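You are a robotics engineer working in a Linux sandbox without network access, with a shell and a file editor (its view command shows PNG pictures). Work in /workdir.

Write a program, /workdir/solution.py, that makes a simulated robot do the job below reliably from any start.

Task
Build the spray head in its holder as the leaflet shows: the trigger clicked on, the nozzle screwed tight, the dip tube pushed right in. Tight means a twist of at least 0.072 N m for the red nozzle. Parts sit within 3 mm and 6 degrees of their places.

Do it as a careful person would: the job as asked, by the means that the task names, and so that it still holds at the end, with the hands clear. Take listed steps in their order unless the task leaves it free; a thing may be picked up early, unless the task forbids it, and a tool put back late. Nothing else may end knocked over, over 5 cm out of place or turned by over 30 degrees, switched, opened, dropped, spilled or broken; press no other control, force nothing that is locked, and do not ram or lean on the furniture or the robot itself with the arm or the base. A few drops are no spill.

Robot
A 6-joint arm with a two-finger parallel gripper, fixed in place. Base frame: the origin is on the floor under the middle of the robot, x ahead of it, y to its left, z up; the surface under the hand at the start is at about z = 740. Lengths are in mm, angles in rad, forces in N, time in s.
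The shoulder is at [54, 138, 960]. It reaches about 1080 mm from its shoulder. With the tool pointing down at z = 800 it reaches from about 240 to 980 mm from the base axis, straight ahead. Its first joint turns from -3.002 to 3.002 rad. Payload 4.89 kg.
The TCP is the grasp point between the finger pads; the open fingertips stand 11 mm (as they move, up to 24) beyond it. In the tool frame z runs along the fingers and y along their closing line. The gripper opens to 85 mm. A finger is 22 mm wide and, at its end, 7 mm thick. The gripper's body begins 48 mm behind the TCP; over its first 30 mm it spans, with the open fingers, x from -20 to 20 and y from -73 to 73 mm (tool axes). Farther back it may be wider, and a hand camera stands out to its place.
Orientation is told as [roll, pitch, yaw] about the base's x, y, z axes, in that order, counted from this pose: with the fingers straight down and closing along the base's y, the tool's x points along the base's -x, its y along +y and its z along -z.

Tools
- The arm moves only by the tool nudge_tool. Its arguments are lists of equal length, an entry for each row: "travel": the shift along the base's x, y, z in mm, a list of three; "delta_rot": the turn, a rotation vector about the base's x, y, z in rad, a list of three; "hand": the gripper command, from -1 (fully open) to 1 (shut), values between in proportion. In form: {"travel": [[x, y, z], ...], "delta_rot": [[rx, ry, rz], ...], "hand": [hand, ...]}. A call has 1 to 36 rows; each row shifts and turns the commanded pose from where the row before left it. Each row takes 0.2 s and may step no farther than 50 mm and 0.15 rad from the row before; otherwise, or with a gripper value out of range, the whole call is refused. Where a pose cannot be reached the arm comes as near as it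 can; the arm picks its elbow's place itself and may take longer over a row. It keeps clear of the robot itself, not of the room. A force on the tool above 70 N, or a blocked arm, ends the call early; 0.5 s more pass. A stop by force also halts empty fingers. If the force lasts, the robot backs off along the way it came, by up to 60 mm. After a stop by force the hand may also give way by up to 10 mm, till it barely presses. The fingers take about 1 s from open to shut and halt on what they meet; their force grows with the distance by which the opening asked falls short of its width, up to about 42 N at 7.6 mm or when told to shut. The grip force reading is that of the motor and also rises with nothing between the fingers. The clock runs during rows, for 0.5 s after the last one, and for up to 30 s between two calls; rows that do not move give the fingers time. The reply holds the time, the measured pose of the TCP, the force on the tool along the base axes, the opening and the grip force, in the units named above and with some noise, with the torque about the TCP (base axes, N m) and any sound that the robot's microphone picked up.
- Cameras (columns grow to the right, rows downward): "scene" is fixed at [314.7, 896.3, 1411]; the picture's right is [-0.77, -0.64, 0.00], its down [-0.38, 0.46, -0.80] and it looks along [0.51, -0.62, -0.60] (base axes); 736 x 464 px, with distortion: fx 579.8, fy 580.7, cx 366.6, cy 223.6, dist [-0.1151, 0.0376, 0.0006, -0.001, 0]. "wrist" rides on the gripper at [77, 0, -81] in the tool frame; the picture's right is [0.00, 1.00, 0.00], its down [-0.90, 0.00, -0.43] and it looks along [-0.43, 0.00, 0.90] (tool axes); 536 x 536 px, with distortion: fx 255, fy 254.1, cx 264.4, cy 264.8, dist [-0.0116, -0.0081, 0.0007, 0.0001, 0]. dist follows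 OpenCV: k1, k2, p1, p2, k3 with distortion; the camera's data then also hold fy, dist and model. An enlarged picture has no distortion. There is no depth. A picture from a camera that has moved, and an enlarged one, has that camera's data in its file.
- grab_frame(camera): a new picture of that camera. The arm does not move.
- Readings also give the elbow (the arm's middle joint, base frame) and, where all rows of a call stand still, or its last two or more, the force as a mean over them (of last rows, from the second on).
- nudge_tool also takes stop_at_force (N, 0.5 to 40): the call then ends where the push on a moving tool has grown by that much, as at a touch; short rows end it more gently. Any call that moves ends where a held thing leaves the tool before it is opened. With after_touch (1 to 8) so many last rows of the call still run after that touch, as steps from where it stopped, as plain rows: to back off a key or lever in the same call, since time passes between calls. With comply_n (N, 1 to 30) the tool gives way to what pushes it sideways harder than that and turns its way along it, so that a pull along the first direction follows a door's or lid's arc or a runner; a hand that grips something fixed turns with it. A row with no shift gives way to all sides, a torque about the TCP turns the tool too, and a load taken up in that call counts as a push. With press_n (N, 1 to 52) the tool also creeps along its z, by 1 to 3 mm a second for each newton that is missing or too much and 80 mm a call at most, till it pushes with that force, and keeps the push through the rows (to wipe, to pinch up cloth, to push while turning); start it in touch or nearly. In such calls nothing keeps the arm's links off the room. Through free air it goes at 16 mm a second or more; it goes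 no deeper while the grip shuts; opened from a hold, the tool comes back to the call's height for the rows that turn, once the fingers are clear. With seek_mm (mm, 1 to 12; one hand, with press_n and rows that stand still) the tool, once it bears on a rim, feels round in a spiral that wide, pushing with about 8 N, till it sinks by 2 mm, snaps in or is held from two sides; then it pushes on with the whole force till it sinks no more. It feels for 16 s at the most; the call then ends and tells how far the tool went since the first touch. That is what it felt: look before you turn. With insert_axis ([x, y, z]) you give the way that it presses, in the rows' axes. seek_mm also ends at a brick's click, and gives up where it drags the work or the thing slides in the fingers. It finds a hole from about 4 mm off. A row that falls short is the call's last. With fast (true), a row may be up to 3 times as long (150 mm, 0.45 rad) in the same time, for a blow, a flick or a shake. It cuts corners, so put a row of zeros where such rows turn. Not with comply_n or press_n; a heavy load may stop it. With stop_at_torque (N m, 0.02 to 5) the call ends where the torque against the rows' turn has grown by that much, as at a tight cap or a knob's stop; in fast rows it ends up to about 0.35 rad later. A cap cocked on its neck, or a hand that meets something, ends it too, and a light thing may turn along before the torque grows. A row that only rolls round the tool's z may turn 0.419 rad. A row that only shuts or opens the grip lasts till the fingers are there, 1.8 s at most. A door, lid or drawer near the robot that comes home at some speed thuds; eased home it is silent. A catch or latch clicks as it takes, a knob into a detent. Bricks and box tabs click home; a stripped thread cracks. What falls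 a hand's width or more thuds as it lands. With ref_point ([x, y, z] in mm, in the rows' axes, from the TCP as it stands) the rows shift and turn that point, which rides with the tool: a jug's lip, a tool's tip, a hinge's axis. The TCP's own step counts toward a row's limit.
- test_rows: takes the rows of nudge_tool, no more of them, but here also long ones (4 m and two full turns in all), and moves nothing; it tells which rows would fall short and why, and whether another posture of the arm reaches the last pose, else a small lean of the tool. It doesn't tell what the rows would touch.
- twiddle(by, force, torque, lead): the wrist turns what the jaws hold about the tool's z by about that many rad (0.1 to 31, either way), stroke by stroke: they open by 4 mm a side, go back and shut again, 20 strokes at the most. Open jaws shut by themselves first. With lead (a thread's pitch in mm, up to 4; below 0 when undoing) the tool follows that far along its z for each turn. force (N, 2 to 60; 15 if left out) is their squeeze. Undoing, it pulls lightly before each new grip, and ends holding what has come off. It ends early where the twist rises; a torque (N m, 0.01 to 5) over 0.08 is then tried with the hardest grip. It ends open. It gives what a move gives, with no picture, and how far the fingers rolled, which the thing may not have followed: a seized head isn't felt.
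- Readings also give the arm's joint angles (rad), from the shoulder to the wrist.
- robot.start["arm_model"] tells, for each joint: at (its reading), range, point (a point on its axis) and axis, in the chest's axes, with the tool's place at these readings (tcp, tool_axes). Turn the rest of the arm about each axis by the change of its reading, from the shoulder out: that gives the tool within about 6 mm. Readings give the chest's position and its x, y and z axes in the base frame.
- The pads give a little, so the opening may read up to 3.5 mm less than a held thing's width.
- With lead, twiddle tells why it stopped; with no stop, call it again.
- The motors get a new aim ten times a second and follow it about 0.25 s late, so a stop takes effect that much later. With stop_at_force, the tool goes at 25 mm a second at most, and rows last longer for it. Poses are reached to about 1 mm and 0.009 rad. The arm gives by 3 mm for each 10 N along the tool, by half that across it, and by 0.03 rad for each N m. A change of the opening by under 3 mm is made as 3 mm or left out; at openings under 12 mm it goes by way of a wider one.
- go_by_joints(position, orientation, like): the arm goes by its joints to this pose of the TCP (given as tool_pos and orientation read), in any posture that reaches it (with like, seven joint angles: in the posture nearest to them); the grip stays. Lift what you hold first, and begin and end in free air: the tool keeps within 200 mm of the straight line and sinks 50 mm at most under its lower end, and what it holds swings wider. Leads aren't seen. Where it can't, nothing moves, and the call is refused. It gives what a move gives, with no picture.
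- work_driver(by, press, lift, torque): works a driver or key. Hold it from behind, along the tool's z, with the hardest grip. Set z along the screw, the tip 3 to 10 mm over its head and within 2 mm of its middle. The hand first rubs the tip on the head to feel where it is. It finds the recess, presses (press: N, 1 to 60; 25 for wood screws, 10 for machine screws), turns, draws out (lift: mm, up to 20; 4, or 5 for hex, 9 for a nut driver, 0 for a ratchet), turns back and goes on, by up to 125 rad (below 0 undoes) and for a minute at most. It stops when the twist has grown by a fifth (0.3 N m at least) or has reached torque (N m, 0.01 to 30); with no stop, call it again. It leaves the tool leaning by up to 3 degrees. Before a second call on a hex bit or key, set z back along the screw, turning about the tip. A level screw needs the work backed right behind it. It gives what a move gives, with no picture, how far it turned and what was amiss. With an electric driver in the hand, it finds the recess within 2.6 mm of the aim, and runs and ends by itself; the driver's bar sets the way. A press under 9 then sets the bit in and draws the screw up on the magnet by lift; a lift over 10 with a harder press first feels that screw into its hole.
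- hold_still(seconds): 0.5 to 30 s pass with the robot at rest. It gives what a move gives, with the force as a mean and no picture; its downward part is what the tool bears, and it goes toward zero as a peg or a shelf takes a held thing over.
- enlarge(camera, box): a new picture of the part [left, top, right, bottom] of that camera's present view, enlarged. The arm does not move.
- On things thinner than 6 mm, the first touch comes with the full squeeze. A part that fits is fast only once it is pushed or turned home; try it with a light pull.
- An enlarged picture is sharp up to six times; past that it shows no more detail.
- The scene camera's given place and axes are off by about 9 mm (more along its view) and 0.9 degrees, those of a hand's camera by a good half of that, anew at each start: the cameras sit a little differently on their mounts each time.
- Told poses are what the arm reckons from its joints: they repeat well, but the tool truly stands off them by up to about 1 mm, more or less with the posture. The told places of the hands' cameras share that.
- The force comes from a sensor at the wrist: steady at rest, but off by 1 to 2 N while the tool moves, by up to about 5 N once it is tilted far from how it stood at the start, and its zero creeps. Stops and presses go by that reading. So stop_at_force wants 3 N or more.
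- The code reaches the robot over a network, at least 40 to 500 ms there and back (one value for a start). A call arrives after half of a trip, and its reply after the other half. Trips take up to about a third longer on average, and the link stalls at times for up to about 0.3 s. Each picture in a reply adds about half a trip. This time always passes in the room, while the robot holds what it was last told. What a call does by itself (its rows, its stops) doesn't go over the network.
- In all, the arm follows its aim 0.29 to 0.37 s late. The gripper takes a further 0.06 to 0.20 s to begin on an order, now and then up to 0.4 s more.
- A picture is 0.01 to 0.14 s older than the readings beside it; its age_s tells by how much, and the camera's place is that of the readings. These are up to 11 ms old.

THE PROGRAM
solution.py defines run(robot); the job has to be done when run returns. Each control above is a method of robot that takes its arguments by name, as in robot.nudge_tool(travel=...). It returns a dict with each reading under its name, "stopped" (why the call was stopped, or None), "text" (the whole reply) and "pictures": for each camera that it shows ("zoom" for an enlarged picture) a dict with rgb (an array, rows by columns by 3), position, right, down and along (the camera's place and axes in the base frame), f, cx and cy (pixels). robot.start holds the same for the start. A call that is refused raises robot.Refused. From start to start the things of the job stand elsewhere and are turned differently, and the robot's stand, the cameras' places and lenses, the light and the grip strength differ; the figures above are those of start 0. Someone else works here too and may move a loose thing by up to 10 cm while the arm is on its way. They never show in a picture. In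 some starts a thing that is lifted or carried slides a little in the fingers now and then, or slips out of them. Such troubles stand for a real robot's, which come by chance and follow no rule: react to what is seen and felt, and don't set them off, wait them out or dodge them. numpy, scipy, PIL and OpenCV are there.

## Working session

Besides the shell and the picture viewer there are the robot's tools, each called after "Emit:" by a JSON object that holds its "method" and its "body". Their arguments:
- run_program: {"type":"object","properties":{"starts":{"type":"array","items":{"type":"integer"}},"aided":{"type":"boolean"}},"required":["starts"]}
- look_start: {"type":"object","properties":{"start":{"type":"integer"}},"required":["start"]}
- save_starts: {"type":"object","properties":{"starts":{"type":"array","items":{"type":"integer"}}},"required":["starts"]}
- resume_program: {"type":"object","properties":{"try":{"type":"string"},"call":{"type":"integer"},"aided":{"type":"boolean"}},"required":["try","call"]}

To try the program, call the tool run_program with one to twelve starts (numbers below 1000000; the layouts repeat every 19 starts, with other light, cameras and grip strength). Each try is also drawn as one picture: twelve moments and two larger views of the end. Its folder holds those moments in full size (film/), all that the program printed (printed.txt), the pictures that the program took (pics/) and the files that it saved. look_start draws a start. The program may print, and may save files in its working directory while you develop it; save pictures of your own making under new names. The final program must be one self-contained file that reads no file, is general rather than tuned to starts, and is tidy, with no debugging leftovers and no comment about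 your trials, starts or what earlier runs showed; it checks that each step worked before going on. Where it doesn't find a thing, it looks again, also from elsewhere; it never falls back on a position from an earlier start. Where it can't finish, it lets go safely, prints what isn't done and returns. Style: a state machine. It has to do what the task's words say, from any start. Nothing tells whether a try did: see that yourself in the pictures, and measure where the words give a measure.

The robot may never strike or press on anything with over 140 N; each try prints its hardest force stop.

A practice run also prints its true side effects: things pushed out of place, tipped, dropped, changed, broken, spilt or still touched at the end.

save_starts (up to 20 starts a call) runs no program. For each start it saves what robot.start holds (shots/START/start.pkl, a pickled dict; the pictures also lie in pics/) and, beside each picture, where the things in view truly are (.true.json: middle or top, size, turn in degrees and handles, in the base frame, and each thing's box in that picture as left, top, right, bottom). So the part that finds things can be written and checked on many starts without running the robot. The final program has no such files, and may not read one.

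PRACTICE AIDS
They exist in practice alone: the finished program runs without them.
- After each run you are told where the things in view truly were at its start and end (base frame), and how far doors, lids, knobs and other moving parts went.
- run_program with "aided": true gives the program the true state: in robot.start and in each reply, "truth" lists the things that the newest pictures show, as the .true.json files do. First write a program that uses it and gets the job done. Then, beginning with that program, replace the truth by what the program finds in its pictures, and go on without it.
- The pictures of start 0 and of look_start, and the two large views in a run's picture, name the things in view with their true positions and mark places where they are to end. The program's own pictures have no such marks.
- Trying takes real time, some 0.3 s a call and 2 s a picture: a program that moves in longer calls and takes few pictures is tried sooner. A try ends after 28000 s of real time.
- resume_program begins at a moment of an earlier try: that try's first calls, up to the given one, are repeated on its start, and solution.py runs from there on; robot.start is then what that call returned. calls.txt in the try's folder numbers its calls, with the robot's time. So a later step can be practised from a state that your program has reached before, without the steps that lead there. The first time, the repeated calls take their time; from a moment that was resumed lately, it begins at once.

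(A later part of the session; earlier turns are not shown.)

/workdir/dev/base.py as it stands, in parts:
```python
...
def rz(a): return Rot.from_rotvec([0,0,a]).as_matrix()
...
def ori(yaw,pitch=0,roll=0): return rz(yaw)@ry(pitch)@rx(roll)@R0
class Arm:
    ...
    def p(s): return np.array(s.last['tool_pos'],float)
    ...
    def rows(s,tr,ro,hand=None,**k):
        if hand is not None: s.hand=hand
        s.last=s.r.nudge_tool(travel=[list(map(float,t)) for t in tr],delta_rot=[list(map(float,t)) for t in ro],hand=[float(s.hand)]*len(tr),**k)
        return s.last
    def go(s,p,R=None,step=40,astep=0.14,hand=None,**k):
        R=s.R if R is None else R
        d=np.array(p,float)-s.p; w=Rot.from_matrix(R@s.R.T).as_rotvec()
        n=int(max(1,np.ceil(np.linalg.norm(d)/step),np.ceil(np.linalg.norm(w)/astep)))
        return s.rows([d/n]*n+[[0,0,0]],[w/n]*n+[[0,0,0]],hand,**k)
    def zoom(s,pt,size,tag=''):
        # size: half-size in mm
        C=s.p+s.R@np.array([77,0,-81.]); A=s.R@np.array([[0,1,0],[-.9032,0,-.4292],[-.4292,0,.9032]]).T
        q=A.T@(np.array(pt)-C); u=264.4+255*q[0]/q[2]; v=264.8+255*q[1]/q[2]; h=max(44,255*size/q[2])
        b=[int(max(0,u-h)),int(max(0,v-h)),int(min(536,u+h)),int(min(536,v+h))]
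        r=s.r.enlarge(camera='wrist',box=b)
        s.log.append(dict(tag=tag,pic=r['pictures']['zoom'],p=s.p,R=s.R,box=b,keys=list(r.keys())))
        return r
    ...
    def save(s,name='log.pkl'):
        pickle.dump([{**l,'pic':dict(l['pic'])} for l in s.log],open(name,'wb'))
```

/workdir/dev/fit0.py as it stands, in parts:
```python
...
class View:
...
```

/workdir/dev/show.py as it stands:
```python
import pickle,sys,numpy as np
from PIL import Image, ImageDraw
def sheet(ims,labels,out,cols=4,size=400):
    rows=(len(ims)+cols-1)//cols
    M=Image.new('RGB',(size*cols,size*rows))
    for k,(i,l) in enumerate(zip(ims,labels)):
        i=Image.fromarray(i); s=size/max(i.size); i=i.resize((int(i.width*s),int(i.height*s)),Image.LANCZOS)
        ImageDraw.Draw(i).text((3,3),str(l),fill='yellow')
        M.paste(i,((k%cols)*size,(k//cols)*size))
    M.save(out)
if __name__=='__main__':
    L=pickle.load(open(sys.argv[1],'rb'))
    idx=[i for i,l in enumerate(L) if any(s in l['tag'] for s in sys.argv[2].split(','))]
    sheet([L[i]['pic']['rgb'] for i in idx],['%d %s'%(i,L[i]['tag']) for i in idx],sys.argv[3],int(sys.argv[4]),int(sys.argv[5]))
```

View /tmp/b.png

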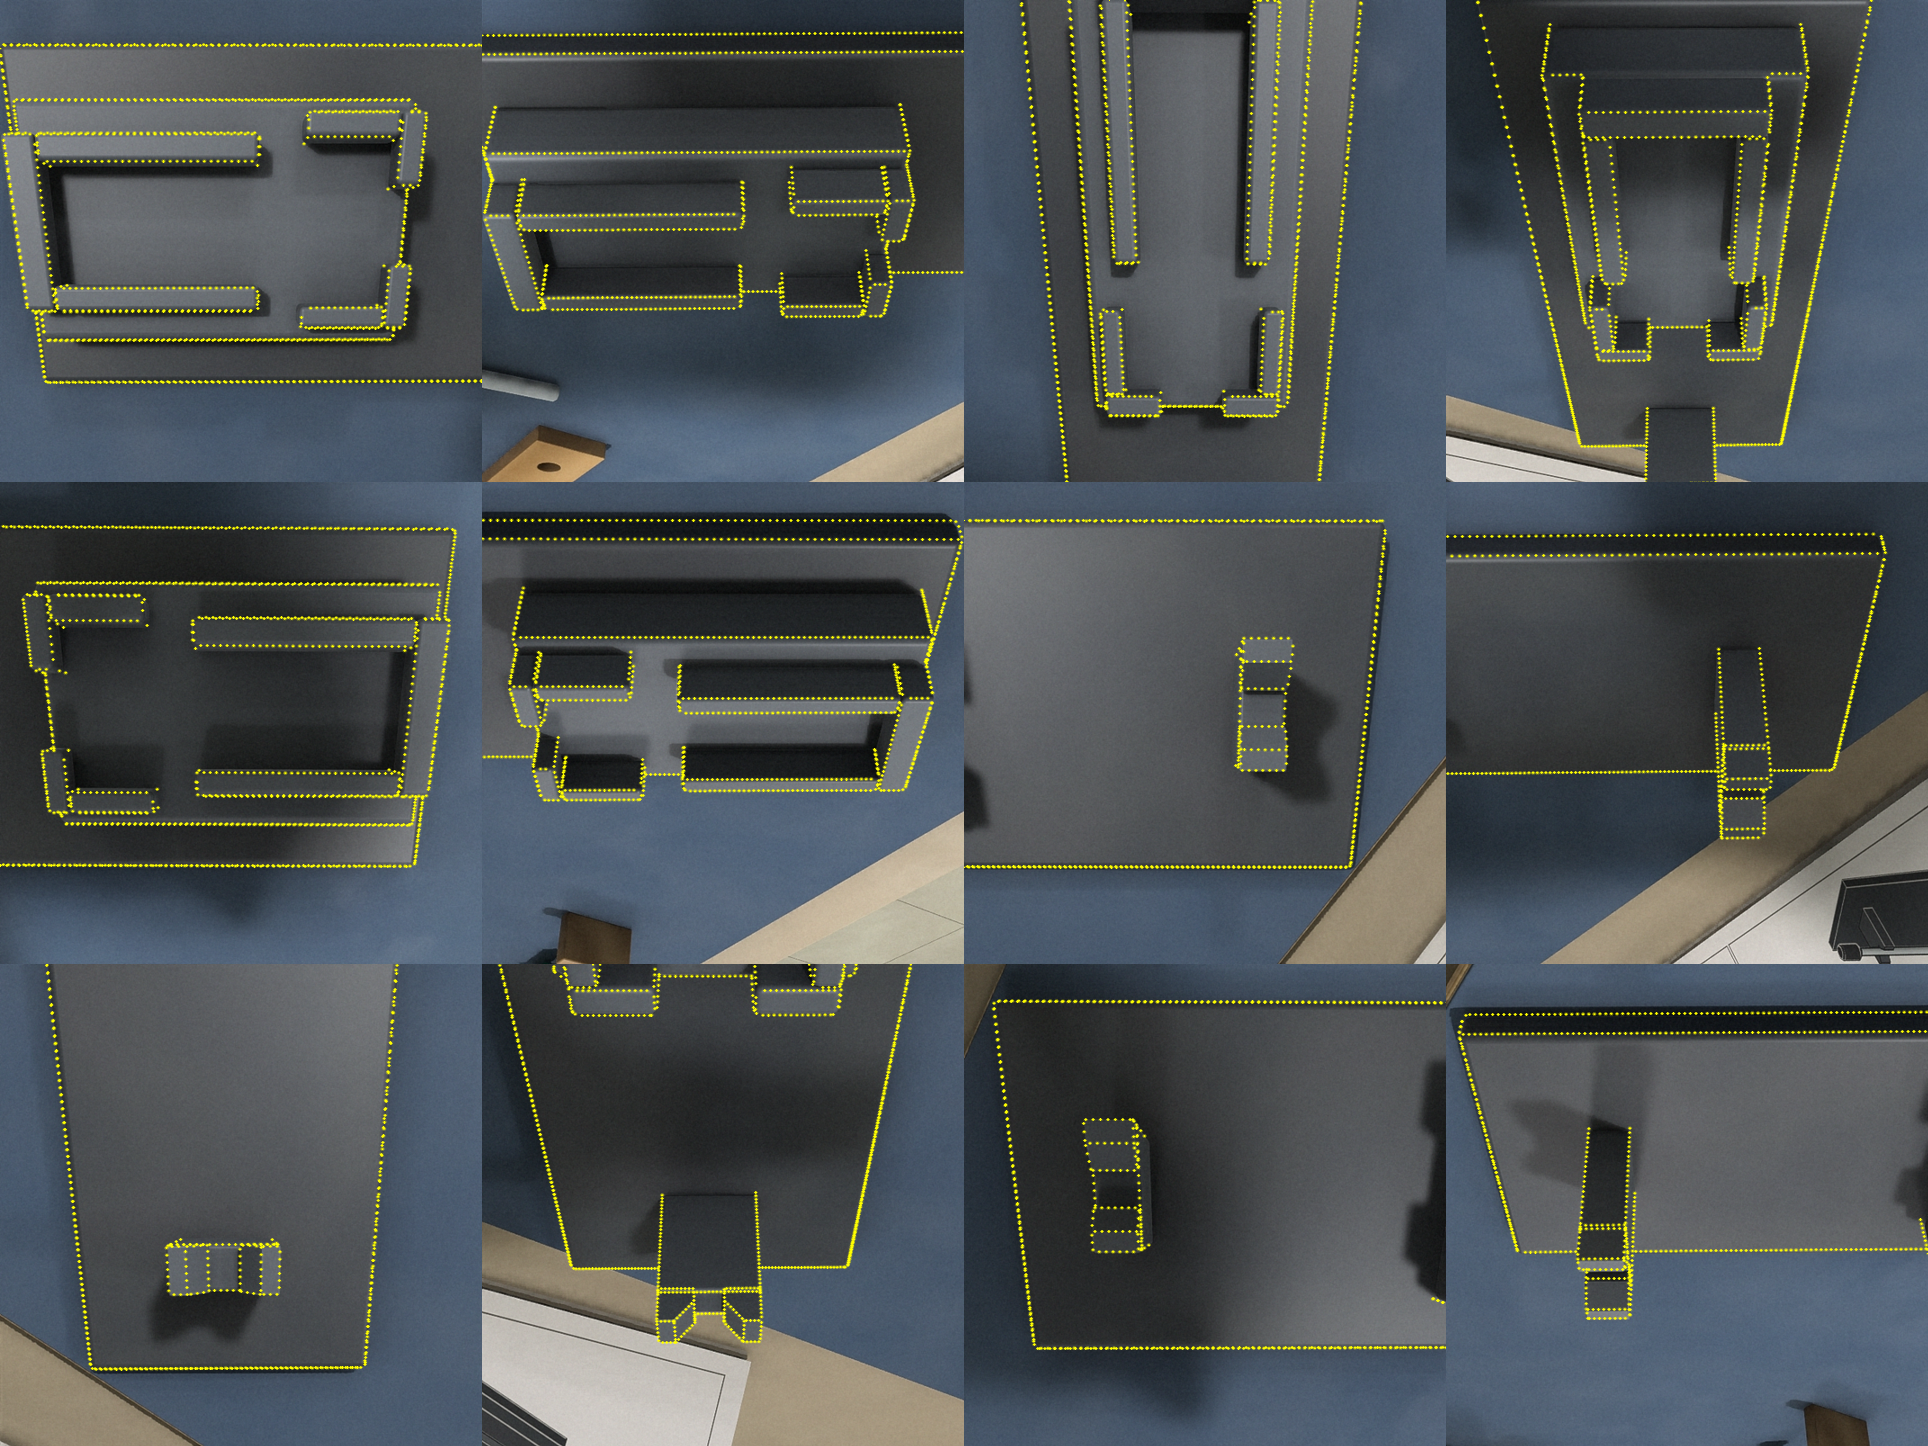

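View /tmp/c.png

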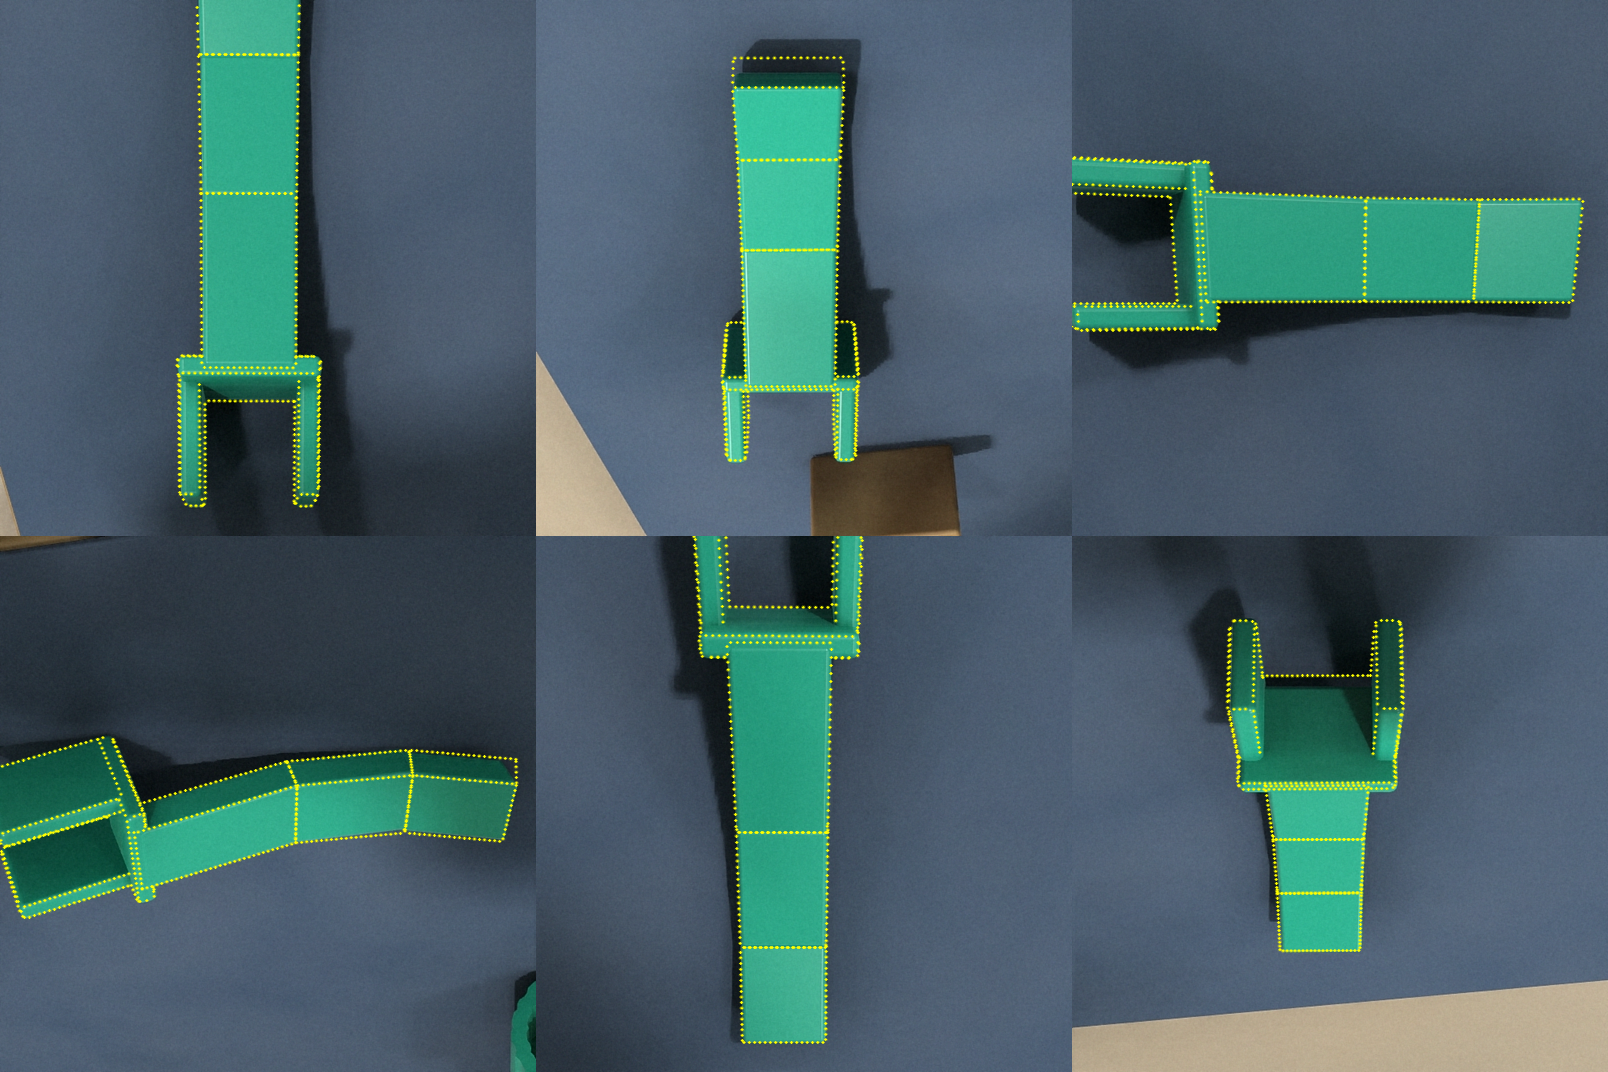

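```bash
cd /workdir; cat > dev/e3.py <<'E'
def run(robot):
    a=Arm(robot)
    np.set_printoptions(suppress=True,precision=2,linewidth=200)
    def view(P,yaw,pitch,off,d,size,tag):
        R=ori(yaw,-pitch)
        dirn=R@np.array([-np.sin(off),0,np.cos(off)])
        C=np.array(P)-d*dirn
        a.go(C-R@np.array([77,0,-81.]),R); 
        a.zoom(P,size,tag)
    y=np.radians(6); c=np.array([891,269,873.])
    def LP(u,v): return c+rz(y)@np.array([v*0.589,u,v*0.808])
    view(LP(-100,-110),y,0.5,0.44,260,110,'leaf')
    a.zoom(LP(-55,-110),50,'leaf')
    view(LP(100,-110),y,0.5,0.44,260,70,'leaf')
    view(LP(100,-20),y,0.5,0.44,260,50,'leaf')
    a.zoom(LP(150,-20),50,'leaf');a.zoom(LP(50,-20),50,'leaf');a.zoom(LP(-50,-20),50,'leaf');a.zoom(LP(-150,-20),50,'leaf')
    a.go([650,200,900],ori(0)); 
    # tracking
    cmd=a.p.copy(); a.go([660,230,790],ori(0))
    print('base',a.p,a.last['orientation'])
    p0=a.p
    cum=np.zeros(3)
    for d in [(0.3,0,0),(0.3,0,0),(0.3,0,0),(0.3,0,0),(-0.3,0,0),(-0.3,0,0),(-0.3,0,0),(-0.3,0,0),(0,0.3,0),(0,0.3,0),(0,0.3,0),(0,-0.3,0),(0,-0.3,0),(0,-0.3,0),(0,0,10),(0,0,-10),(0,0,10),(0,0,-3),(0,0,-3),(0,0,-4),(10,0,0),(-10,0,0),(-10,0,0),(10,0,0),(0,10,0),(0,-10,0)]:
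        r=a.rows([d],[[0,0,0]]); cum+=d
        pic=robot.grab_frame(camera='wrist')['pictures']['wrist']
        print(cum,a.p-p0-cum,r['orientation'],np.array(pic['position'])-p0-cum,np.array(pic['along'])*1000,np.array(pic['right'])*1000)
    for h in [1,0.8,0.6,0.4,0,-0.5]:
        a.go([660,230,790],ori(0),hand=h)
        r=a.rows([[0,0,-2]]*18,[[0,0,0]]*18,stop_at_force=4)
        print(h,r['width'],r['stopped'],a.p,r['wrist_force'],r['time'])
        r=robot.hold_still(seconds=0.6); print('   ',r['tool_pos'],r['wrist_force']); a.last=r
        r=a.rows([[0,0,0]],[[0,0,0]]); print('   ',r['tool_pos'],r['wrist_force'])
        r=a.rows([[0,0,0.5]],[[0,0,0]]); print('   ',r['tool_pos'],r['wrist_force'])
        r=a.rows([[0,0,0.5]],[[0,0,0]]); print('   ',r['tool_pos'],r['wrist_force'])
        r=a.rows([[0,0,10]],[[0,0,0]]); print('   ',r['tool_pos'],r['wrist_force'])
    a.save()
E
cat dev/base.py dev/e3.py > solution.py
```

```text
(no output)
```

Emit:
{"method": "run_program", "body": {"starts": [6], "aided": true}}

```text
start 6: the program ran to its end; ended at 99 s after 107 calls; force stops 0; side effects: none; picture: runs/005_start6/film.png
truly, at the start (base frame, mm): spray head holder middle [634.0, 350.0, 772.0], turned 36.0 degrees; pump body middle [639.0, 610.0, 785.0], turned 179.0 degrees; steel spring middle [610.0, 44.0, 756.0], turned 6.0 degrees; blue piston middle [741.0, 159.0, 761.0], turned -18.0 degrees; orange swirl pin middle [602.0, 115.0, 759.0], turned -53.0 degrees; white dip tube middle [541.0, 182.0, 754.0], turned -172.0 degrees; green trigger middle [529.0, 554.0, 757.0], turned 81.0 degrees; red nozzle middle [672.0, 70.0, 760.0], turned 20.0 degrees; blue work board middle [613.0, 321.0, 755.0], turned -90.0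 degrees; leaflet middle [891.0, 269.0, 873.0], turned -84.0 degrees
truly, at the end (base frame, mm): spray head holder middle [634.0, 350.0, 772.0], turned 36.0 degrees; steel spring middle [610.0, 44.0, 756.0], turned 6.0 degrees; blue piston middle [741.0, 159.0, 761.0], turned -18.0 degrees; orange swirl pin middle [602.0, 115.0, 759.0], turned -53.0 degrees; white dip tube middle [541.0, 182.0, 754.0], turned -172.0 degrees; red nozzle middle [672.0, 70.0, 760.0], turned 20.0 degrees; blue work board middle [613.0, 321.0, 755.0], turned -90.0 degrees; leaflet middle [891.0, 269.0, 873.0], turned -84.0 degrees
8] [  -1.8 1000.    -3.4]
1 0.0 stopped in row 11: the force on the tool changed by as much as was asked; the commanded pose now lies on the row's line, as far along as the tool got [660.2 229.7 772.7] [0.2, 0.3, 0.4] 46.2
    [660.2, 229.7, 772.7] [-0.4, 0.1, 0.6]
    [660.2, 229.7, 772.7] [-0.1, 0.0, 0.3]
    [660.2, 229.7, 772.7] [-0.1, 0.1, 0.3]
    [660.0, 229.6, 773.8] [0.1, -0.4, 0.6]
    [659.9, 229.5, 783.9] [0.1, 0.4, 0.0]
0.8 7.9 stopped in row 11: the force on the tool changed by as much as was asked; the commanded pose now lies on the row's line, as far along as the tool got [660.5 230.5 773.1] [0.2, 0.3, 0.6] 55.3
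    [660.4, 230.5, 773.1] [0.1, 0.0, 0.4]
    [660.4, 230.5, 773.1] [-0.1, 0.3, 0.2]
    [660.4, 230.5, 773.1] [-0.2, 0.3, 0.6]
    [660.5, 230.4, 774.2] [0.1, 0.4, 0.5]
    [660.2, 230.5, 783.8] [-0.2, 0.1, -0.2]
0.6 16.7 stopped in row 11: the force on the tool changed by as much as was asked; the commanded pose now lies on the row's line, as far along as the tool got [660.5 229.8 773.2] [0.8, 0.0, 0.8] 64.5
    [660.5, 229.8, 773.2] [0.1, 0.0, 0.1]
    [660.5, 229.8, 773.2] [0.1, 0.2, 0.5]
    [660.5, 229.8, 773.2] [0.0, 0.1, 0.5]
    [660.6, 230.0, 774.1] [-0.5, 0.1, 0.1]
    [660.2, 230.0, 783.8] [0.1, 0.0, -0.3]
0.4 25.9 stopped in row 11: the force on the tool changed by as much as was asked; the commanded pose now lies on the row's line, as far along as the tool got [660.7 230.  772.7] [0.2, 0.0, 1.1] 73.8
    [660.6, 230.0, 772.7] [-0.1, 0.2, 0.7]
    [660.6, 230.0, 772.7] [0.2, -0.1, 0.5]
    [660.6, 230.0, 772.7] [0.4, 0.1, 0.1]
    [660.4, 230.1, 773.8] [0.1, -0.2, 0.0]
    [660.4, 230.0, 783.5] [0.2, 0.5, -0.1]
0 42.8 stopped in row 12: the force on the tool changed by as much as was asked; the commanded pose now lies on the row's line, as far along as the tool got [659.5 230.4 771.1] [0.0, 0.1, 1.3] 83.4
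    [659.5, 230.4, 771.1] [0.0, -0.1, 0.5]
    [659.5, 230.4, 771.1] [0.0, -0.1, 0.6]
    [659.5, 230.4, 771.1] [-0.1, 0.0, 0.4]
    [659.4, 230.5, 771.9] [0.1, 0.1, 0.3]
    [659.4, 230.5, 781.5] [-0.1, 0.2, 0.0]
-0.5 64.1 stopped in row 15: the force on the tool changed by as much as was asked; the commanded pose now lies on the row's line, as far along as the tool got [660.5 229.8 766.7] [0.6, 0.2, 1.3] 93.4
    [660.4, 229.8, 766.7] [0.2, 0.2, 0.6]
    [660.4, 229.8, 766.7] [0.1, 0.2, 0.6]
    [660.4, 229.8, 766.7] [0.0, 0.2, 0.3]
    [660.2, 230.1, 767.7] [0.1, 0.3, 0.0]
    [660.6, 229.7, 777.6] [-0.2, 0.1, 0.0]
```

```bash
cd /workdir; cat runs/005_start6/printed.txt; python3 dev/show.py runs/005_start6/log.pkl leaf /tmp/a.png 4 480
```

```text
base [659.5 230.8 788.9] [-0.005, 0.002, 0.002]
[0.3 0.  0. ] [ 0.8 -0.3  0. ] [-0.004, 0.002, 0.002] [-76.7   0.6  80.7] [ 428.1   -2.7 -903.8] [  -1.7 1000.    -3.7]
[0.6 0.  0. ] [ 0.5 -0.3  0. ] [-0.004, 0.002, 0.002] [-77.    0.6  80.7] [ 428.2   -2.7 -903.7] [  -1.7 1000.    -3.7]
[0.9 0.  0. ] [ 0.2 -0.3  0. ] [-0.004, 0.002, 0.002] [-77.3   0.7  80.7] [ 428.2   -2.7 -903.7] [  -1.7 1000.    -3.7]
[1.2 0.  0. ] [ 0.6 -0.5  0.4] [-0.004, 0.0, 0.002] [-76.7   0.5  80.7] [ 428.    -2.4 -903.7] [  -2.2 1000.    -3.7]
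[0.9 0.  0. ] [ 0.8 -0.4  0.4] [-0.004, 0.002, 0.002] [-76.7   0.6  80.8] [ 428.1   -2.4 -903.7] [  -2.1 1000.    -3.7]
[0.6 0.  0. ] [ 1.  -0.4  0.4] [-0.004, 0.002, 0.002] [-76.4   0.6  80.7] [ 428.1   -2.4 -903.7] [  -2.1 1000.    -3.7]
[0.3 0.  0. ] [ 0.2 -0.1  0.1] [-0.004, 0.002, 0.002] [-77.    0.6  80.9] [ 428.2   -2.7 -903.7] [  -1.6 1000.    -3.8]
[-0.  0.  0.] [ 0.6 -0.1  0.1] [-0.004, 0.002, 0.002] [-76.7   0.5  80.8] [ 428.2   -2.7 -903.7] [  -1.6 1000.    -3.8]
[-0.   0.3  0. ] [ 0.6 -0.4  0.1] [-0.004, 0.002, 0.002] [-76.7   0.2  80.8] [ 428.2   -2.7 -903.7] [  -1.6 1000.    -3.8]
[-0.   0.6  0. ] [ 0.6 -0.7  0.1] [-0.004, 0.002, 0.002] [-76.6  -0.1  80.8] [ 428.2   -2.7 -903.7] [  -1.6 1000.    -3.8]
[-0.   0.9  0. ] [ 0.9 -0.   0.1] [-0.004, 0.002, 0.002] [-76.5   0.7  80.8] [ 427.8   -2.8 -903.8] [  -1.6 1000.    -3.9]
[-0.   0.6  0. ] [0.9 0.3 0.2] [-0.004, 0.002, 0.002] [-76.5   0.9  80.8] [ 427.9   -2.7 -903.8] [  -1.6 1000.    -3.8]
[-0.   0.3  0. ] [ 0.8 -0.3  0. ] [-0.004, 0.002, 0.002] [-76.9   0.4  80.9] [ 428.2   -2.5 -903.7] [  -1.7 1000.    -3.6]
[-0. -0.  0.] [ 0.7  0.  -0.1] [-0.004, 0.002, 0.002] [-76.9   0.8  80.9] [ 428.2   -2.5 -903.7] [  -1.7 1000.    -3.6]
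[-0. -0. 10.] [ 0.4  0.  -0.2] [-0.004, 0.002, 0.002] [-76.9   0.7  80.7] [ 428.3   -2.4 -903.7] [  -1.7 1000.    -3.5]
[-0. -0.  0.] [0.7 0.2 0.4] [-0.004, 0.002, 0.002] [-76.6   0.7  81.2] [ 428.1   -2.7 -903.7] [  -1.6 1000.    -3.8]
[-0. -0. 10.] [ 0.5 -0.1  0.3] [-0.004, 0.0, 0.002] [-76.9   0.7  81. ] [ 428.1   -2.5 -903.8] [  -1.8 1000.    -3.7]
[-0. -0.  7.] [ 0.5 -0.2  0.6] [-0.004, 0.002, 0.002] [-76.9   0.8  80.9] [ 428.1   -2.7 -903.7] [  -1.5 1000.    -3.8]
[-0. -0.  4.] [0.6 0.  0.3] [-0.004, 0.002, 0.002] [-77.    0.6  80.9] [ 428.1   -2.8 -903.7] [  -1.7 1000.    -3.9]
[-0. -0.  0.] [ 0.6 -0.1  0.4] [-0.004, 0.002, 0.002] [-76.7   0.4  80.7] [ 428.    -2.5 -903.7] [  -1.9 1000.    -3.7]
[10. -0.  0.] [ 0.5 -0.7  0.3] [-0.004, 0.002, 0.002] [-76.8   0.   81. ] [ 427.7   -2.6 -904. ] [  -1.7 1000.    -3.6]
[ 0. -0.  0.] [ 0.7 -0.5  0. ] [-0.004, 0.0, 0.002] [-76.9   0.4  80.6] [ 428.5   -2.5 -903.5] [  -1.8 1000.    -3.5]
[-10.  -0.   0.] [ 0.4 -0.1 -0.1] [-0.004, 0.0, 0.002] [-77.2   0.8  80.8] [ 428.2   -2.6 -903.7] [  -1.7 1000.    -3.7]
[ 0. -0.  0.] [ 0.2 -0.5  0. ] [-0.004, 0.002, 0.002] [-77.2   0.4  80.8] [ 427.5   -2.6 -903.9] [  -1.9 1000.    -3.8]
[ 0. 10.  0.] [ 0.4 -0.6  0. ] [-0.005, 0.002, 0.002] [-77.2   0.2  80.6] [ 428.    -2.9 -903.8] [  -1.8 1000.    -4. ]
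[0. 0. 0.] [ 0.2 -0.2  0.3] [-0.004, 0.0, 0.002] [-77.2   0.4  80.6] [ 428.1   -2.2 -903.8] [  -1.8 1000.    -3.4]
1 0.0 stopped in row 11: the force on the tool changed by as much as was asked; the commanded pose now lies on the row's line, as far along as the tool got [660.2 229.7 772.7] [0.2, 0.3, 0.4] 46.2
    [660.2, 229.7, 772.7] [-0.4, 0.1, 0.6]
    [660.2, 229.7, 772.7] [-0.1, 0.0, 0.3]
    [660.2, 229.7, 772.7] [-0.1, 0.1, 0.3]
    [660.0, 229.6, 773.8] [0.1, -0.4, 0.6]
    [659.9, 229.5, 783.9] [0.1, 0.4, 0.0]
0.8 7.9 stopped in row 11: the force on the tool changed by as much as was asked; the commanded pose now lies on the row's line, as far along as the tool got [660.5 230.5 773.1] [0.2, 0.3, 0.6] 55.3
    [660.4, 230.5, 773.1] [0.1, 0.0, 0.4]
    [660.4, 230.5, 773.1] [-0.1, 0.3, 0.2]
    [660.4, 230.5, 773.1] [-0.2, 0.3, 0.6]
    [660.5, 230.4, 774.2] [0.1, 0.4, 0.5]
    [660.2, 230.5, 783.8] [-0.2, 0.1, -0.2]
0.6 16.7 stopped in row 11: the force on the tool changed by as much as was asked; the commanded pose now lies on the row's line, as far along as the tool got [660.5 229.8 773.2] [0.8, 0.0, 0.8] 64.5
    [660.5, 229.8, 773.2] [0.1, 0.0, 0.1]
    [660.5, 229.8, 773.2] [0.1, 0.2, 0.5]
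    [660.5, 229.8, 773.2] [0.0, 0.1, 0.5]
    [660.6, 230.0, 774.1] [-0.5, 0.1, 0.1]
    [660.2, 230.0, 783.8] [0.1, 0.0, -0.3]
0.4 25.9 stopped in row 11: the force on the tool changed by as much as was asked; the commanded pose now lies on the row's line, as far along as the tool got [660.7 230.  772.7] [0.2, 0.0, 1.1] 73.8
    [660.6, 230.0, 772.7] [-0.1, 0.2, 0.7]
    [660.6, 230.0, 772.7] [0.2, -0.1, 0.5]
    [660.6, 230.0, 772.7] [0.4, 0.1, 0.1]
    [660.4, 230.1, 773.8] [0.1, -0.2, 0.0]
    [660.4, 230.0, 783.5] [0.2, 0.5, -0.1]
0 42.8 stopped in row 12: the force on the tool changed by as much as was asked; the commanded pose now lies on the row's line, as far along as the tool got [659.5 230.4 771.1] [0.0, 0.1, 1.3] 83.4
    [659.5, 230.4, 771.1] [0.0, -0.1, 0.5]
    [659.5, 230.4, 771.1] [0.0, -0.1, 0.6]
    [659.5, 230.4, 771.1] [-0.1, 0.0, 0.4]
    [659.4, 230.5, 771.9] [0.1, 0.1, 0.3]
    [659.4, 230.5, 781.5] [-0.1, 0.2, 0.0]
-0.5 64.1 stopped in row 15: the force on the tool changed by as much as was asked; the commanded pose now lies on the row's line, as far along as the tool got [660.5 229.8 766.7] [0.6, 0.2, 1.3] 93.4
    [660.4, 229.8, 766.7] [0.2, 0.2, 0.6]
    [660.4, 229.8, 766.7] [0.1, 0.2, 0.6]
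    [660.4, 229.8, 766.7] [0.0, 0.2, 0.3]
    [660.2, 230.1, 767.7] [0.1, 0.3, 0.0]
    [660.6, 229.7, 777.6] [-0.2, 0.1, 0.0]
```

View /tmp/a.png

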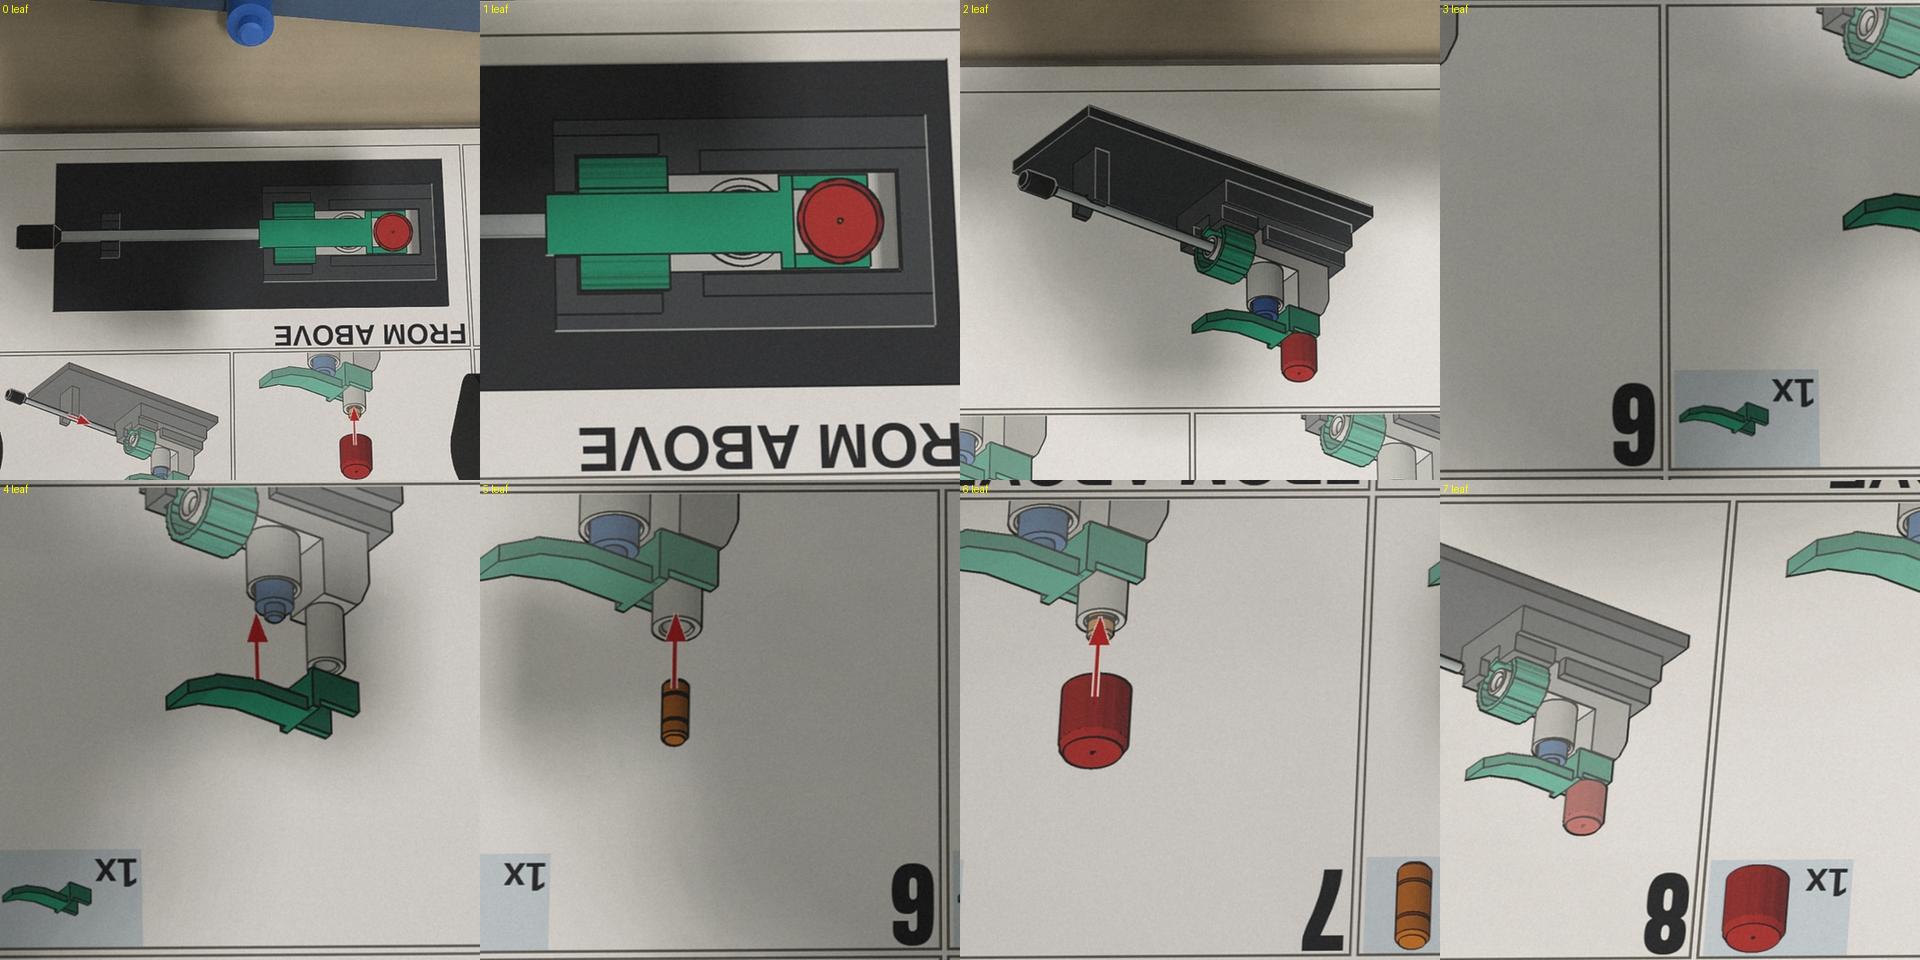

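```bash
cd /workdir; cat > dev/m5.py <<'E'
import sys;sys.path.insert(0,'dev')
from fit0 import *
import glob
# mean told mount
Ms=[];As=[]
for f in ['runs/004_start6/log.pkl','runs/005_start6/log.pkl']:
  for l in pickle.load(open(f,'rb')):
    v=View(l);Ms.append(l['R'].T@(v.C0-l['p']));As.append(l['R'].T@v.A0)
print(np.mean(Ms,0),np.std(Ms,0));print(np.mean(As,0).round(5))
for s in range(19):
    d=pickle.load(open(f'shots/{s}/start.pkl','rb'));m=d['arm_model'];p=d['pictures']['wrist']
    Rt=np.array(m['tool_axes']).T;
    print(s,(Rt.T@(p['position']-(np.array(m['tcp'])+d['chest position']))).round(1),(Rt.T@p['along']).round(4),p['f'],p['fy'],p['cx'],p['cy'],end=' | ' if s%2==0 else '\n')
L=pickle.load(open('runs/004_start6/log.pkl','rb'))
ims=[cv2.resize((255*(L[i]['pic']['rgb']/255.)**0.55).astype(np.uint8),None,fx=1.2,fy=1.2,interpolation=cv2.INTER_CUBIC) for i in (10,12,14,11,15,18)]
cv2.imwrite('/tmp/a.png',np.vstack([np.hstack(ims[:3]),np.hstack(ims[3:])])[...,::-1])
E
python3 dev/m5.py
```

```text
[ 77.455838     0.27032556 -80.70241396] [0.57245764 0.48883263 0.25474888]
[[ 0.00019 -0.90302 -0.42959]
 [ 1.      -0.00006  0.00057]
 [-0.00053 -0.42959  0.90302]]
0 [ 76.2   0.  -80.6] [-0.4311  0.0003  0.9023] 255.0 254.1 264.4 264.8 | 1 [ 76.4   0.3 -80.6] [-0.4306  0.0009  0.9025] 255.0 254.1 264.4 264.8
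2 [ 76.4   0.4 -81. ] [-0.4315  0.002   0.9021] 255.0 254.1 264.4 264.8 | 3 [ 77.7  -0.7 -80.5] [-0.4303 -0.0014  0.9027] 255.0 254.1 264.4 264.8
4 [ 77.8  -0.1 -80.7] [-0.4311 -0.0008  0.9023] 255.0 254.1 264.4 264.8 | 5 [ 76.    0.1 -80.7] [-0.4298  0.0008  0.9028] 255.0 254.1 264.4 264.8
6 [ 77.7   0.4 -80.4] [-0.429   0.0006  0.9033] 255.0 254.1 264.4 264.8 | 7 [ 77.3  -0.2 -80.6] [-0.4299 -0.0005  0.9029] 255.0 254.1 264.4 264.8
8 [ 77.    0.8 -80.4] [-0.4308 -0.0004  0.9025] 255.0 254.1 264.4 264.8 | 9 [ 77.6   0.  -80.4] [-0.4304  0.0007  0.9026] 255.0 254.1 264.4 264.8
10 [ 76.2  -0.4 -80.5] [-0.4298 -0.0009  0.9029] 255.0 254.1 264.4 264.8 | 11 [ 77.2  -0.7 -80.5] [-0.4293  0.0003  0.9032] 255.0 254.1 264.4 264.8
12 [ 77.2  -0.1 -81.2] [-0.4302  0.0003  0.9028] 255.0 254.1 264.4 264.8 | 13 [ 77.3  -0.4 -80.8] [-0.4307 -0.0007  0.9025] 255.0 254.1 264.4 264.8
14 [ 77.1  -0.6 -80.7] [-0.4299 -0.0009  0.9029] 255.0 254.1 264.4 264.8 | 15 [ 76.5  -0.9 -80.6] [-0.4308  0.0002  0.9025] 255.0 254.1 264.4 264.8
16 [ 77.    0.8 -80.4] [-0.4323  0.0001  0.9017] 255.0 254.1 264.4 264.8 | 17 [ 77.4   0.2 -80.8] [-0.4297  0.0001  0.903 ] 255.0 254.1 264.4 264.8
18 [ 77.1   0.9 -80.4] [-0.4308  0.0007  0.9024] 255.0 254.1 264.4 264.8 | 
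```

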